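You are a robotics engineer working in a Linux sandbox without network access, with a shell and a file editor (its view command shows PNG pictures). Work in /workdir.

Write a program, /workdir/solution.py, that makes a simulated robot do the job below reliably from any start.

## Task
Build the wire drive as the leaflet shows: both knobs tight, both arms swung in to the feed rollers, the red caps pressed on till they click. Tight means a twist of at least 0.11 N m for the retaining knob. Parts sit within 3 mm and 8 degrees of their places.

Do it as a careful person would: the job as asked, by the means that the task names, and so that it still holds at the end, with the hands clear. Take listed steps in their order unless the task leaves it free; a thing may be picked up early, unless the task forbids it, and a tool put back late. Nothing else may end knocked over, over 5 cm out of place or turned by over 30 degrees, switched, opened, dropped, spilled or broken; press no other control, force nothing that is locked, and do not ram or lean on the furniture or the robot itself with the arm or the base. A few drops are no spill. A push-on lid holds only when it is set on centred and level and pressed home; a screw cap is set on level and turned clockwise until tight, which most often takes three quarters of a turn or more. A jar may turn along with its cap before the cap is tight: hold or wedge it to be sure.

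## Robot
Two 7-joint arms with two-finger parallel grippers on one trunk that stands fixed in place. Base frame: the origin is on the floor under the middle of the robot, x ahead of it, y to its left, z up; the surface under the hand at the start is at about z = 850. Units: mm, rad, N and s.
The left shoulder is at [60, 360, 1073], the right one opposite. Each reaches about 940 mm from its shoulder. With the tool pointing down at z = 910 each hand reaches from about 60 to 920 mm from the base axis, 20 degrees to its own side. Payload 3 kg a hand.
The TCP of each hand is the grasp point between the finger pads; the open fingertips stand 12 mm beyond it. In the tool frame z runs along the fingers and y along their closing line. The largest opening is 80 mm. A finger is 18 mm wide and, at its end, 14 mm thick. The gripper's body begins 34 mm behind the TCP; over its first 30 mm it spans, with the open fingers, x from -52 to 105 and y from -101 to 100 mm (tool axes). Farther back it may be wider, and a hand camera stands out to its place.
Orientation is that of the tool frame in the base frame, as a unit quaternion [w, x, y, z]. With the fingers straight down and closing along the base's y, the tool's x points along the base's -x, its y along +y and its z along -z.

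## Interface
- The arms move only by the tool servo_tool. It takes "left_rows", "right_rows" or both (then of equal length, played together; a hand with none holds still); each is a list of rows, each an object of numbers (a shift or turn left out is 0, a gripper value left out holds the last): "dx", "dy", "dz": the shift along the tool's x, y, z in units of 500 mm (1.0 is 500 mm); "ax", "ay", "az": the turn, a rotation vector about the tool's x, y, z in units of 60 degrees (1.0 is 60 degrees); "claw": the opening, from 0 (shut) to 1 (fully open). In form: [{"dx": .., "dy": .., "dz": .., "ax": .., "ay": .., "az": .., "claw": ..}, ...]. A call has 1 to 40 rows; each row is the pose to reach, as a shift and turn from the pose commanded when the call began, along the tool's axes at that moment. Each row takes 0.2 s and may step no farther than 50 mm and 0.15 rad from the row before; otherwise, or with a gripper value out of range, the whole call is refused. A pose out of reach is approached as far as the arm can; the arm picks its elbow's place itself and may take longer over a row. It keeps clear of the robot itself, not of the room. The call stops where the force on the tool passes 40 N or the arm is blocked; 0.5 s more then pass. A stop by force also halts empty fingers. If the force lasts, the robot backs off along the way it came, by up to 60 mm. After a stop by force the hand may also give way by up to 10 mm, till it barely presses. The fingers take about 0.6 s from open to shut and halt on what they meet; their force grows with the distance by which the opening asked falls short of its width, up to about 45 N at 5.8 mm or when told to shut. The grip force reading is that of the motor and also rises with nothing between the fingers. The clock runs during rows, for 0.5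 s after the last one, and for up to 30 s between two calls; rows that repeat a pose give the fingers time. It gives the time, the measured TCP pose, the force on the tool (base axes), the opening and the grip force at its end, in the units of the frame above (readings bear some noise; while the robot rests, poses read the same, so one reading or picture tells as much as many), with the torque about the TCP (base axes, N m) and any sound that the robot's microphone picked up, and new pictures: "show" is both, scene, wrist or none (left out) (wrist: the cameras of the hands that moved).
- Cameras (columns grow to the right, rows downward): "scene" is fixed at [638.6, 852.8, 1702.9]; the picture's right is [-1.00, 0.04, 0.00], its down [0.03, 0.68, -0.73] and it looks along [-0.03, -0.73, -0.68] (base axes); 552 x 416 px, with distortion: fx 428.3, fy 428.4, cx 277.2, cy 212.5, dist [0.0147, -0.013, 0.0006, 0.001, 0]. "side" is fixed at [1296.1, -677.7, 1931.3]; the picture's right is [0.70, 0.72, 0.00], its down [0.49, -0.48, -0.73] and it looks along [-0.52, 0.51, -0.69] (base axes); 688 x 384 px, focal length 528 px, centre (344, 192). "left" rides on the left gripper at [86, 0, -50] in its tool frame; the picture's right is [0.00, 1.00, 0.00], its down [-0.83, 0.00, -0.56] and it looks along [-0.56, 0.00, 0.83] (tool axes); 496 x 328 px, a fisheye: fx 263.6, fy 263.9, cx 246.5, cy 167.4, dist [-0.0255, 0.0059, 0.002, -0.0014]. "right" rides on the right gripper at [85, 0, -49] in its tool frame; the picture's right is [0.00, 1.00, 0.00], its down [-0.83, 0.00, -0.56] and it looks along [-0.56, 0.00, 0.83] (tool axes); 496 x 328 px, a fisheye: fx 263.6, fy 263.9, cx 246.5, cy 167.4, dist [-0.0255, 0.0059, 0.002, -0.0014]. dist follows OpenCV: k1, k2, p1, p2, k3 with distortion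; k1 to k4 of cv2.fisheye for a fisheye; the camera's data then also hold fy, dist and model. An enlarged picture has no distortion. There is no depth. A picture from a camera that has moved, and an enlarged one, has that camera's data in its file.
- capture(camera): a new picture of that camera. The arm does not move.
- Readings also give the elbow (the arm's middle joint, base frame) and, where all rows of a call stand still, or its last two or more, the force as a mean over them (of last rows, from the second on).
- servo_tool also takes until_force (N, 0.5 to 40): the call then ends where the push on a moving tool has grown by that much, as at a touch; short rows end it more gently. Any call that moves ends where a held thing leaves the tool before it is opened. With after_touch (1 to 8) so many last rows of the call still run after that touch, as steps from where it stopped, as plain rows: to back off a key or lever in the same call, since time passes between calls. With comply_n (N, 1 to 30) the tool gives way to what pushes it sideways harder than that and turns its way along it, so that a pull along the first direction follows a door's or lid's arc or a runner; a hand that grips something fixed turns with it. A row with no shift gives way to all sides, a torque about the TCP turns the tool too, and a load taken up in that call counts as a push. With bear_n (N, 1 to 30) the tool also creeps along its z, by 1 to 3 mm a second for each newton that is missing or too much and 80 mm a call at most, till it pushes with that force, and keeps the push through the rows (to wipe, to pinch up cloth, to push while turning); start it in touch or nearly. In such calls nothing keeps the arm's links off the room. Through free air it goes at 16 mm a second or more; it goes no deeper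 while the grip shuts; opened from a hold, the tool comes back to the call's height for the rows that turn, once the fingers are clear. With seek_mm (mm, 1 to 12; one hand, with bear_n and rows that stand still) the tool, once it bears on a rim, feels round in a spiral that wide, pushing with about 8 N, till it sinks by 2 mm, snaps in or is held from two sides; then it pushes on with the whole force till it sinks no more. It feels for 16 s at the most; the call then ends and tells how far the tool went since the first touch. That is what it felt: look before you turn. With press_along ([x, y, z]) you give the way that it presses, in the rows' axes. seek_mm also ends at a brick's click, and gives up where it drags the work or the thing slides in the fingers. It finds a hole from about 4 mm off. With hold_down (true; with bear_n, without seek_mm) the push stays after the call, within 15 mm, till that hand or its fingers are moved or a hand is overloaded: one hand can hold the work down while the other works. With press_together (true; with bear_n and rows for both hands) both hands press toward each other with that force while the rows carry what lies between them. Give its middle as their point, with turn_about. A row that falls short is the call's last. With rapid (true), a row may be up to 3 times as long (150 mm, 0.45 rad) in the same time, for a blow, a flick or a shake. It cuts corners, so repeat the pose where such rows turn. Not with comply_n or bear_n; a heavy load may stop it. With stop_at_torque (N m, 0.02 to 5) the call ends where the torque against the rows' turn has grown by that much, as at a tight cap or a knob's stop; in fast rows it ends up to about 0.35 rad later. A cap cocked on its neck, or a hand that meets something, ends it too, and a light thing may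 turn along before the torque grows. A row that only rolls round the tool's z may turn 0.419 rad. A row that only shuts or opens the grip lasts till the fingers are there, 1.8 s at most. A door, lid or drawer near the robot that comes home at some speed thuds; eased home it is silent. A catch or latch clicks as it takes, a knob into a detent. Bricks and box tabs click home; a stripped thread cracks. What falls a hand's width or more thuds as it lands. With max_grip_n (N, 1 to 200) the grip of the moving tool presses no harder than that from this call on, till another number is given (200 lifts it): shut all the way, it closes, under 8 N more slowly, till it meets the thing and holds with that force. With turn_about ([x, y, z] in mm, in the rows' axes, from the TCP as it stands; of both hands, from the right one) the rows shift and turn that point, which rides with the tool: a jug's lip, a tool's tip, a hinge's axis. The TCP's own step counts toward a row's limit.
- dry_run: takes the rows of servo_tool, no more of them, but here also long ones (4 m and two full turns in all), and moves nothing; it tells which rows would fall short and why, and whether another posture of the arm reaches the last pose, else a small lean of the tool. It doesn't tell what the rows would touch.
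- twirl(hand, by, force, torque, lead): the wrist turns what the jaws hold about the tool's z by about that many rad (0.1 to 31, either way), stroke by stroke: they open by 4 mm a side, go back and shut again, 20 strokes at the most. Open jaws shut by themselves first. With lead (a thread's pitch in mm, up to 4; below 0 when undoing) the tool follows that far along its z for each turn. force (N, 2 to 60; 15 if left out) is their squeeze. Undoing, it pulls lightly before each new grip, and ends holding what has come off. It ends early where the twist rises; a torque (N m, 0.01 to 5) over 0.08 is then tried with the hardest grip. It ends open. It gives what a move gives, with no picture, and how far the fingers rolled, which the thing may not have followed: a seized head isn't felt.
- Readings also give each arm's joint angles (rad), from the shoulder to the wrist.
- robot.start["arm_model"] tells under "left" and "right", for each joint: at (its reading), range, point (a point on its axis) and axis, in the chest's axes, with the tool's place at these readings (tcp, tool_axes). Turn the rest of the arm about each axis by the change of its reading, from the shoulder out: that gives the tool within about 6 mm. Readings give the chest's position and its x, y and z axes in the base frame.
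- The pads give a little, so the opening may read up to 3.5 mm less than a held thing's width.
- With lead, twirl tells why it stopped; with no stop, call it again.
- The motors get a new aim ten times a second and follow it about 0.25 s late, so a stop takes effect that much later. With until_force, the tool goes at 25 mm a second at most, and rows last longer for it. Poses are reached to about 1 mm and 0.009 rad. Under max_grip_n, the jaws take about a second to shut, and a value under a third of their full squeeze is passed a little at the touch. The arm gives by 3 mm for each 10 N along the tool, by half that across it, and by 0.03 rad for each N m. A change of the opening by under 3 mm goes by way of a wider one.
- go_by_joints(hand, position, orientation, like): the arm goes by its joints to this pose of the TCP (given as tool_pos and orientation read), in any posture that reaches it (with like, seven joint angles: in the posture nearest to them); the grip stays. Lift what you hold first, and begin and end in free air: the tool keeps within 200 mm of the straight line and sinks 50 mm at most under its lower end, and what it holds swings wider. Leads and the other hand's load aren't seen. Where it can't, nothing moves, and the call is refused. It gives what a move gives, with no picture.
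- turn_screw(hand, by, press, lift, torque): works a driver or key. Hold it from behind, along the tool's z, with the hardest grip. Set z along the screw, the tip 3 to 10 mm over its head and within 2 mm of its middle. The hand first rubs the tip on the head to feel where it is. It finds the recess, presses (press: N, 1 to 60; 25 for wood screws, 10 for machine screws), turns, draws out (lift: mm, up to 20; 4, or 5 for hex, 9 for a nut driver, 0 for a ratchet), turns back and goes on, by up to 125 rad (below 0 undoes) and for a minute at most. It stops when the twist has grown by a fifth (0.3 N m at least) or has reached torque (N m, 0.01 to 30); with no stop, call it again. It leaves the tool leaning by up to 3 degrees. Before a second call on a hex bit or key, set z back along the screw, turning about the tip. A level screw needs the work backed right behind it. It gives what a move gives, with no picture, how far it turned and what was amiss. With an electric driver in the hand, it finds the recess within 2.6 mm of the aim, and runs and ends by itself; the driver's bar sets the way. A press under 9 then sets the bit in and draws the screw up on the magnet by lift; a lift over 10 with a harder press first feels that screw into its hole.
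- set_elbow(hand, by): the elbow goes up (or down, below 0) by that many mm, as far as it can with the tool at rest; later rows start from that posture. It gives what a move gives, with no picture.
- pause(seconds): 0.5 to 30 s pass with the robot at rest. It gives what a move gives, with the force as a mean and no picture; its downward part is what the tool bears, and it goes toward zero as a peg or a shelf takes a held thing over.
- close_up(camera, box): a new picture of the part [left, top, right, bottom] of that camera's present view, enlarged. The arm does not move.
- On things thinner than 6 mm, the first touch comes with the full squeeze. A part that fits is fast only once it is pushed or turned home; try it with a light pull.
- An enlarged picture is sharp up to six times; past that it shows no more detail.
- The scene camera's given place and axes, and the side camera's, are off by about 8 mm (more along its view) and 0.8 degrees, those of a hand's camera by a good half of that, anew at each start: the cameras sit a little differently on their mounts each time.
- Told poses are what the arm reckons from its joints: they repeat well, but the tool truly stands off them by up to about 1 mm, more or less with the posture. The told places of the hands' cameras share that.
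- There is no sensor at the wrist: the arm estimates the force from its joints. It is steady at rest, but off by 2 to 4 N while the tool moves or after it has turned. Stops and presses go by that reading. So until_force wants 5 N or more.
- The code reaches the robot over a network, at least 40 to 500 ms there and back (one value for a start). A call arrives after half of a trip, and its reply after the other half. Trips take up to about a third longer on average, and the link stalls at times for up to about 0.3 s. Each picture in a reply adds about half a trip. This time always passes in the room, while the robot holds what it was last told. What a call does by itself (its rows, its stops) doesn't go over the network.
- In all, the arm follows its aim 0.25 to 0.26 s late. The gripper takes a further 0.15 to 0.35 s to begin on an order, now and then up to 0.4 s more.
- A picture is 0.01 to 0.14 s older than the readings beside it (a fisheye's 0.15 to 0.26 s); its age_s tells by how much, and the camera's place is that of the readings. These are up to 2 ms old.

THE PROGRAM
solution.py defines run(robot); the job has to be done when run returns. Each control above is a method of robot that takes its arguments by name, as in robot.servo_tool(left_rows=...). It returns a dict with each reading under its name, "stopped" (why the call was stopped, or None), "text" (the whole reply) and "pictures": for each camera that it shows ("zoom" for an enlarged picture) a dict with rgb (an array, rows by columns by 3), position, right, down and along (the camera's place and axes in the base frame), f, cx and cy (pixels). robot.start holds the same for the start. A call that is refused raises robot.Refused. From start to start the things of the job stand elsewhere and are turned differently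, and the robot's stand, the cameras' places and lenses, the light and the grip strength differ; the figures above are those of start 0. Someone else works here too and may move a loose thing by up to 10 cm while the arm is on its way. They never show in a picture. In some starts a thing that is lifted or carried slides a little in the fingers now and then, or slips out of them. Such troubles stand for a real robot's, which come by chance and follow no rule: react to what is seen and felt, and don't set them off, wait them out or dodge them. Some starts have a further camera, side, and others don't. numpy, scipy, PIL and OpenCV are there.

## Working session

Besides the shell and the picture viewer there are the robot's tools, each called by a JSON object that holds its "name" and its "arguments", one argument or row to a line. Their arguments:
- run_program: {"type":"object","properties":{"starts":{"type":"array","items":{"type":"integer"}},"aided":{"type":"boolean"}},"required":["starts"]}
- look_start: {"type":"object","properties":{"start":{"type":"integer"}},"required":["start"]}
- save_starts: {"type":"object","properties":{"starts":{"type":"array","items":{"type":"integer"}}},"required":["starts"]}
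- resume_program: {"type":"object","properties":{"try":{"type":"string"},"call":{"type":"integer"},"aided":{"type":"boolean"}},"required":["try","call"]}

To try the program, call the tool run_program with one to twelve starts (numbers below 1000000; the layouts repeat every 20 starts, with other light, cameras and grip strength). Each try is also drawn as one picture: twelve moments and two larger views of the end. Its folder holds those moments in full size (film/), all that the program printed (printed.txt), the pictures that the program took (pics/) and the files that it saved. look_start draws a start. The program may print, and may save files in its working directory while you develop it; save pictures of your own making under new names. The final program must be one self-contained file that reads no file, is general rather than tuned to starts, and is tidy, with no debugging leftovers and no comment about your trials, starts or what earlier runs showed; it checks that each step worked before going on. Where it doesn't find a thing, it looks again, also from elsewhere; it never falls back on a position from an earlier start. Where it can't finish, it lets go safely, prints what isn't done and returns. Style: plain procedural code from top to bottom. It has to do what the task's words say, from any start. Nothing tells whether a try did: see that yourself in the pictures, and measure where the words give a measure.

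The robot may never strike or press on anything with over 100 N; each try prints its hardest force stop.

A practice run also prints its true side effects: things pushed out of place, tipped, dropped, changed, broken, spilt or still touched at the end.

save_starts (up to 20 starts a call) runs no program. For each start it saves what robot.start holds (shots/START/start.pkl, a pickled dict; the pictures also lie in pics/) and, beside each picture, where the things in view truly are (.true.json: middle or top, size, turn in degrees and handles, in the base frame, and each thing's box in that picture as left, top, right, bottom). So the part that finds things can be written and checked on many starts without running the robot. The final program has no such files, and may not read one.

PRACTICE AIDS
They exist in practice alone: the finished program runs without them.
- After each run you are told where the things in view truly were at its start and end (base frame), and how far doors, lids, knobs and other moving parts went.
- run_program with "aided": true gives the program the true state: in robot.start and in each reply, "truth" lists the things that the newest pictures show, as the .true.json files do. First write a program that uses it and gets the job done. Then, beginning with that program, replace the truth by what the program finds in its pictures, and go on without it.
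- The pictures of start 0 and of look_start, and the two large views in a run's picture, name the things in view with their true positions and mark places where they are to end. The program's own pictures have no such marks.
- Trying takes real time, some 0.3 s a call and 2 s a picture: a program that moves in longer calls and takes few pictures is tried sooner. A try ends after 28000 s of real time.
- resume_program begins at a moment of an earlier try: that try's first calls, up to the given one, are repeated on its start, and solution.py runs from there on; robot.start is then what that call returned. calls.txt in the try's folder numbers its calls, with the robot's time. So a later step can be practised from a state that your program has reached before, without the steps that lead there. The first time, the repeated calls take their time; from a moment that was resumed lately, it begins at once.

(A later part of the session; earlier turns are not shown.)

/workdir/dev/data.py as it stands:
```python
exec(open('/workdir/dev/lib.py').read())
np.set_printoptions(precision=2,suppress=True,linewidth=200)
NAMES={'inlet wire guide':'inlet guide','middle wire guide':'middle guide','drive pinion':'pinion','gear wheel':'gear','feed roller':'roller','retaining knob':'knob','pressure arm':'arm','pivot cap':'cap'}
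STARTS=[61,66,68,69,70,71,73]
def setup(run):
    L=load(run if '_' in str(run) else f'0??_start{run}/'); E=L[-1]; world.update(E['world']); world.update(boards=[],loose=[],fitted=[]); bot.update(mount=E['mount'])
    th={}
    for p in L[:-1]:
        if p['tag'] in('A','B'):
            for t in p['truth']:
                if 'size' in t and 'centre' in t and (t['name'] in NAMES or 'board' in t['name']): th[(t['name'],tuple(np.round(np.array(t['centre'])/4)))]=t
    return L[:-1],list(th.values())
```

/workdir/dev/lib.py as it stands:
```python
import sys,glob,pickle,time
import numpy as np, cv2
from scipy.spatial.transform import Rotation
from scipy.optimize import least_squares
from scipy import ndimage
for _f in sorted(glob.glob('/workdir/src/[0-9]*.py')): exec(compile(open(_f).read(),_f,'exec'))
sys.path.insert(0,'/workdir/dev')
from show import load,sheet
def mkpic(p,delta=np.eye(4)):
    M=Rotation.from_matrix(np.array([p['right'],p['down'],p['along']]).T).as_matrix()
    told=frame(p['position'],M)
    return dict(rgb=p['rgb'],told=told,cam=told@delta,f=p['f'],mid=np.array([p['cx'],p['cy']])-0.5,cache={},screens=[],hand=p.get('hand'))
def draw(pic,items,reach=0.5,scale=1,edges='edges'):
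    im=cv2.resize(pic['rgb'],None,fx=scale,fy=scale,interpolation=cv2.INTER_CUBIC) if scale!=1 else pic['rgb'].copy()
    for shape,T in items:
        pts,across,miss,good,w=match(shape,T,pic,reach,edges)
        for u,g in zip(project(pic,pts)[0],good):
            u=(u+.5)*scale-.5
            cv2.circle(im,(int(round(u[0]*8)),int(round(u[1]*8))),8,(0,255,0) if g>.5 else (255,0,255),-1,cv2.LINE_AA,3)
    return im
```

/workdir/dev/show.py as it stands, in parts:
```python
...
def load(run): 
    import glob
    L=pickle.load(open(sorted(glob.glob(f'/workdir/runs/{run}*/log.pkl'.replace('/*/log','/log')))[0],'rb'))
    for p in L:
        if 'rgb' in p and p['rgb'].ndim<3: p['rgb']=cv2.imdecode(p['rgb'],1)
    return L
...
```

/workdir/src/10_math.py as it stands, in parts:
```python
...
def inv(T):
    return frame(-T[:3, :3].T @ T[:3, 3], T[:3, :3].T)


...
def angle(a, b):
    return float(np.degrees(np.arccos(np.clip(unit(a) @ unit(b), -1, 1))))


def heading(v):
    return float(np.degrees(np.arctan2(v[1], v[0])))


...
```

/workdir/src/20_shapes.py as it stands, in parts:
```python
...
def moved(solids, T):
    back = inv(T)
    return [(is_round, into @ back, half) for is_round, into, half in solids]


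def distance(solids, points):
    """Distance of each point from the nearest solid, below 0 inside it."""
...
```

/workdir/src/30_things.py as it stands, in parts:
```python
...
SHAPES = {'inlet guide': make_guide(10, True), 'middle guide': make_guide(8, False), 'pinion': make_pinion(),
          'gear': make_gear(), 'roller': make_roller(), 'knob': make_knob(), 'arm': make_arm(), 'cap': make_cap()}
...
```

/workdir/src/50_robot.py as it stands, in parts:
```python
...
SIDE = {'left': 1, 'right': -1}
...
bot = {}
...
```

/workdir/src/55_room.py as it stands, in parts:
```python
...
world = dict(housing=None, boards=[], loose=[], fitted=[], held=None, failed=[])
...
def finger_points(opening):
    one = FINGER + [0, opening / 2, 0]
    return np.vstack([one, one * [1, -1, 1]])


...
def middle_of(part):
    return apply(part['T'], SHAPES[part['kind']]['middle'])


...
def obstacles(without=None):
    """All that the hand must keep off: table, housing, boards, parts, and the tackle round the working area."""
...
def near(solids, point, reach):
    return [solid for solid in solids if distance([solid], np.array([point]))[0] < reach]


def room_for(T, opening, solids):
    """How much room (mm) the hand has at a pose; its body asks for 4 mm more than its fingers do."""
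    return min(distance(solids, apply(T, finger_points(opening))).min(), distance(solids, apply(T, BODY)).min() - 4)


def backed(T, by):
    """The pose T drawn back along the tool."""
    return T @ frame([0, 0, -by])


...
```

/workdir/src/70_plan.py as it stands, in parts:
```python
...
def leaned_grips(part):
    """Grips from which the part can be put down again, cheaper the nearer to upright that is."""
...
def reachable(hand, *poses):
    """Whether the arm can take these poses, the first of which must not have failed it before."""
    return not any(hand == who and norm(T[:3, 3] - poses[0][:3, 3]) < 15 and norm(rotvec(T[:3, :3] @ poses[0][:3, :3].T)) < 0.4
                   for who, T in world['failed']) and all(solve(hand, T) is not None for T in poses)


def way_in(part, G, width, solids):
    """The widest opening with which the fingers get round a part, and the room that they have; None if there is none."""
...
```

View /workdir/m.png

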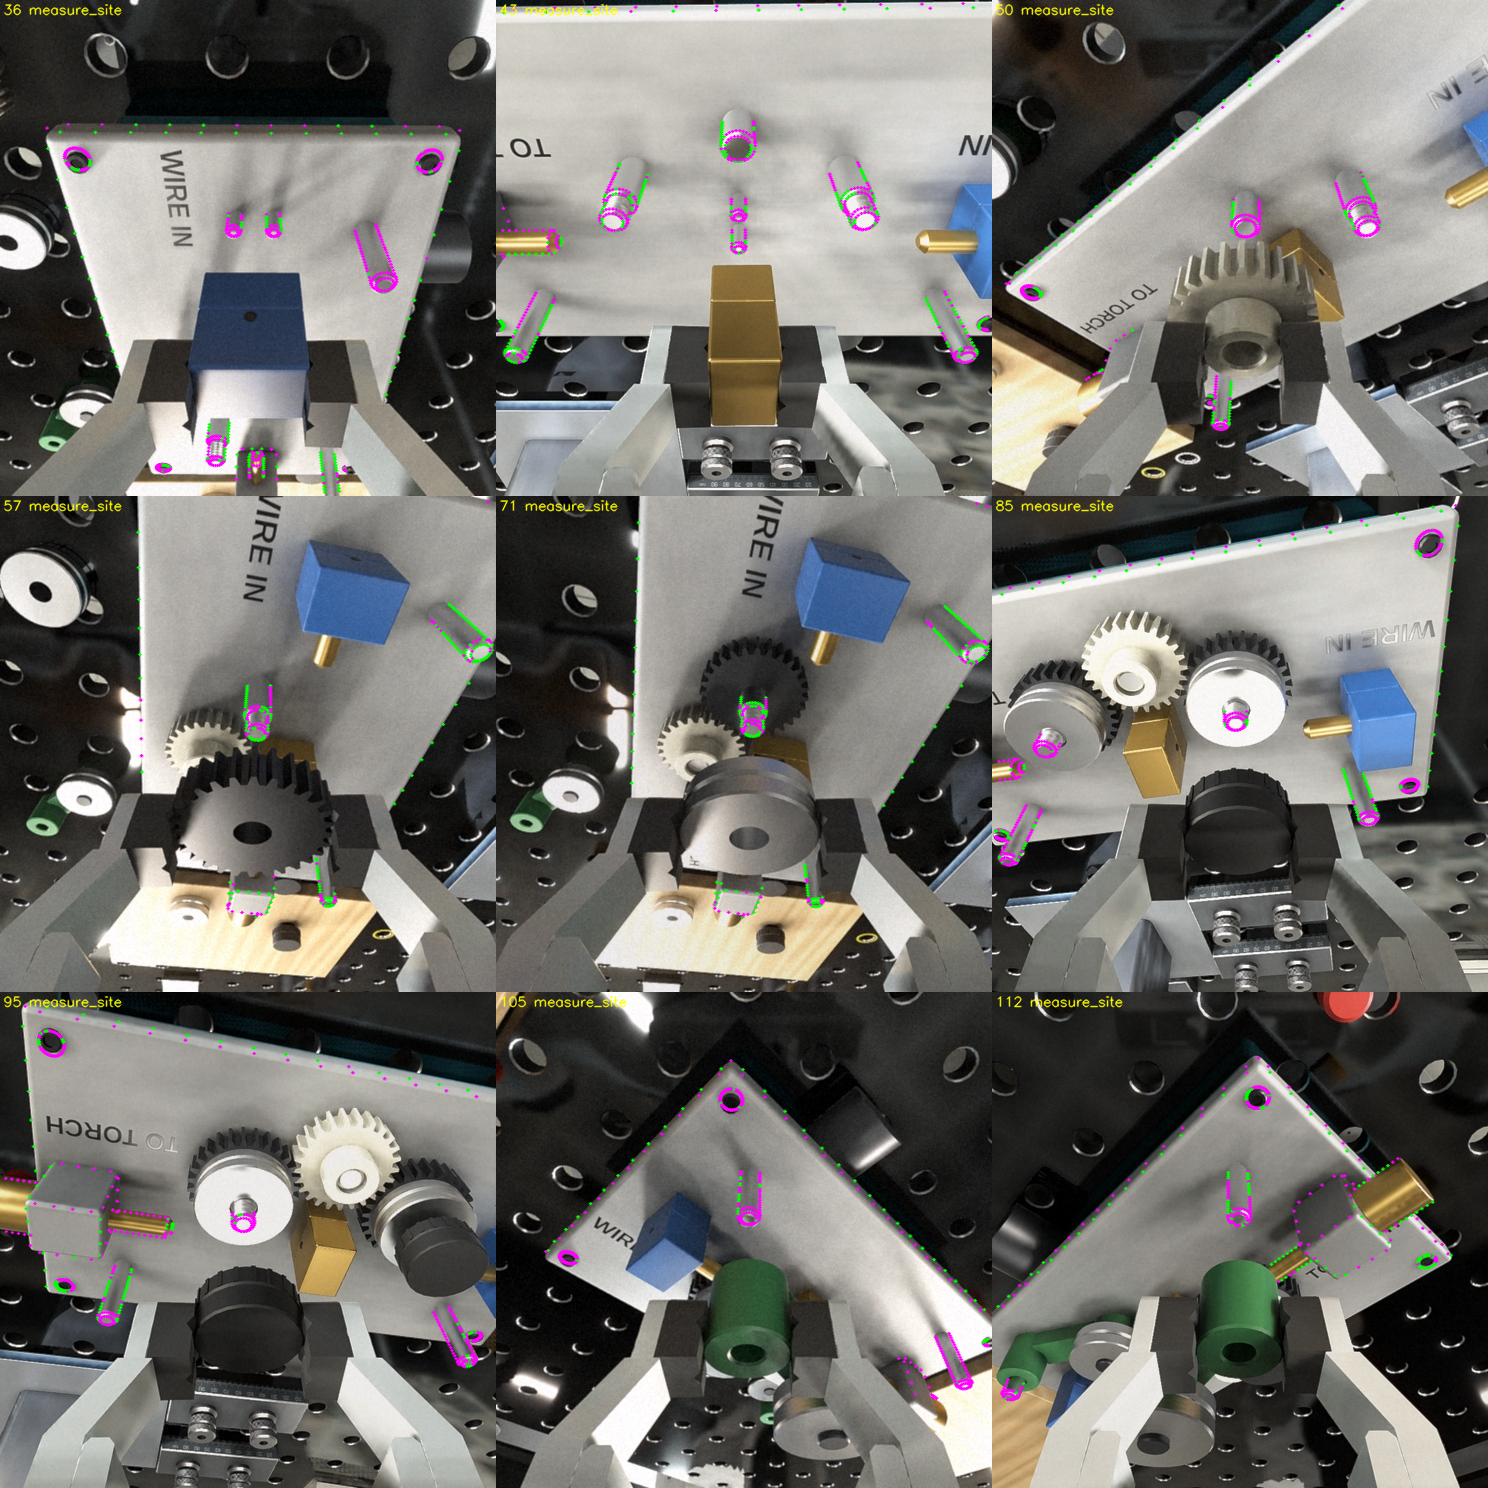

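```bash
cd /workdir && export OMP_NUM_THREADS=1 OPENBLAS_NUM_THREADS=1; ls /tmp/*.pkl; cat > /tmp/q.py <<'EOF'
exec(open('/workdir/dev/data.py').read())
s=71
L,th=setup(s); E=load(f'0??_start{s}/')[-1]; world['boards']=pickle.load(open(f'/tmp/det{s}.pkl','rb'))[1]
class R: start=E['start']
bot.update(robot=R,reading=dict(E['reading'])); world.update(held=None,failed=[])
world['loose']=pickle.load(open(f'/tmp/parts{s}.pkl','rb'))
for p in world['loose']: print(p['kind'],(middle_of(p)-world['housing'][:3,3]).round(),p['T'][2,:3].round(2),heading(p['T'][:3,0]))
part=[p for p in world['loose'] if p['kind']=='inlet guide'][0]
print(part['T'],[ (T[:3,3]-world['housing'][:3,3]) for T in world['boards']])
gs=sorted(leaned_grips(part),key=lambda g:g[0]); print(len(gs))
solids=near(obstacles(part),middle_of(part),220)
for c,G,w in gs[:60:3]:
    g=part['T']@G; own=moved(SHAPES[part['kind']]['solids'],inv(G))
    print(round(c,1),w,round(angle(g[:3,2],[0,0,-1])),round(room_for(g,w,solids),1),round(distance(own,finger_points(w+1.5)).min(),1),way_in(part,G,w,solids),[reachable(h,g,backed(g,40)) for h in SIDE])
EOF
python3 /tmp/q.py
```

```text
/tmp/det41.pkl
/tmp/det42.pkl
/tmp/det43.pkl
/tmp/det44.pkl
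/tmp/det45.pkl
/tmp/det46.pkl
/tmp/det47.pkl
/tmp/det48.pkl
/tmp/det51.pkl
/tmp/det52.pkl
/tmp/det53.pkl
/tmp/det58.pkl
/tmp/det61.pkl
/tmp/det66.pkl
/tmp/det68.pkl
/tmp/det69.pkl
/tmp/det70.pkl
/tmp/det71.pkl
/tmp/det73.pkl
/tmp/parts61.pkl
/tmp/parts66.pkl
/tmp/parts68.pkl
/tmp/parts69.pkl
/tmp/parts70.pkl
/tmp/parts71.pkl
/tmp/parts73.pkl
middle guide [ 110. -448.  -42.] [1. 0. 0.] 49.13176287974556
knob [-144. -389.  -36.] [0.03 1.   0.  ] -85.51766727090657
roller [  44. -375.  -28.] [-0.  0.  1.] 26.05684078527151
roller [-108. -298.  -28.] [ 0. -0.  1.] 22.392623904970844
cap [   3. -259.  -26.] [-0. -0.  1.] 16.231180433095606
arm [  77. -193.  -31.] [-0.2  -0.38  0.9 ] 23.622754246733116
knob [-117. -140.  -38.] [-0.  0.  1.] -71.16426258102892
gear [-106.   99.  -45.] [-0.  0.  1.] 5.366826207076618
inlet guide [  2. 166. -37.] [-0. -1.  0.] 167.23768434338956
pinion [-51. 178. -45.] [ 0. -0.  1.] 10.087788850665541
arm [  7. 272. -22.] [0. 0. 1.] -174.3510977259324
cap [ 10. 322. -26.] [0. 0. 1.] -43.100306479666635
gear [ 39. 423. -45.] [ 0. -0.  1.] 0.042548398203231766
[[ -0.98   0.    -0.22 667.17]
 [  0.22  -0.    -0.98  97.07]
 [ -0.    -1.     0.   863.38]
 [  0.     0.     0.     1.  ]] [array([  13.58, -312.6 ,  -49.86]), array([ 19.99, 301.17, -49.82])]
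532
13.2 38 30 -24.4 0.7 None [False, True]
14.5 38 48 -22.8 0.8 None [True, True]
15.7 38 36 -23.7 0.7 None [False, True]
16.6 38 30 -23.2 0.7 None [False, True]
18.0 38 42 -23.9 0.8 None [True, True]
18.4 38 30 -23.1 0.7 None [False, True]
19.0 38 30 -24.1 0.7 None [False, True]
19.2 38 24 -25.0 0.7 None [False, True]
19.7 38 36 -23.5 0.7 None [False, True]
20.2 38 42 -22.5 0.8 None [True, True]
21.3 38 30 -23.6 0.7 None [False, True]
21.8 38 24 -21.9 0.7 None [False, True]
22.0 38 42 -24.5 0.8 None [True, True]
22.8 38 24 -19.5 0.7 None [False, True]
23.2 38 48 -23.6 0.8 None [True, True]
23.6 38 42 -21.0 0.8 None [True, True]
23.9 38 48 -22.3 0.8 None [True, True]
24.1 38 24 -24.4 0.7 None [False, True]
24.4 38 18 -13.1 0.7 None [False, True]
25.0 38 42 -21.9 0.8 None [True, True]
```

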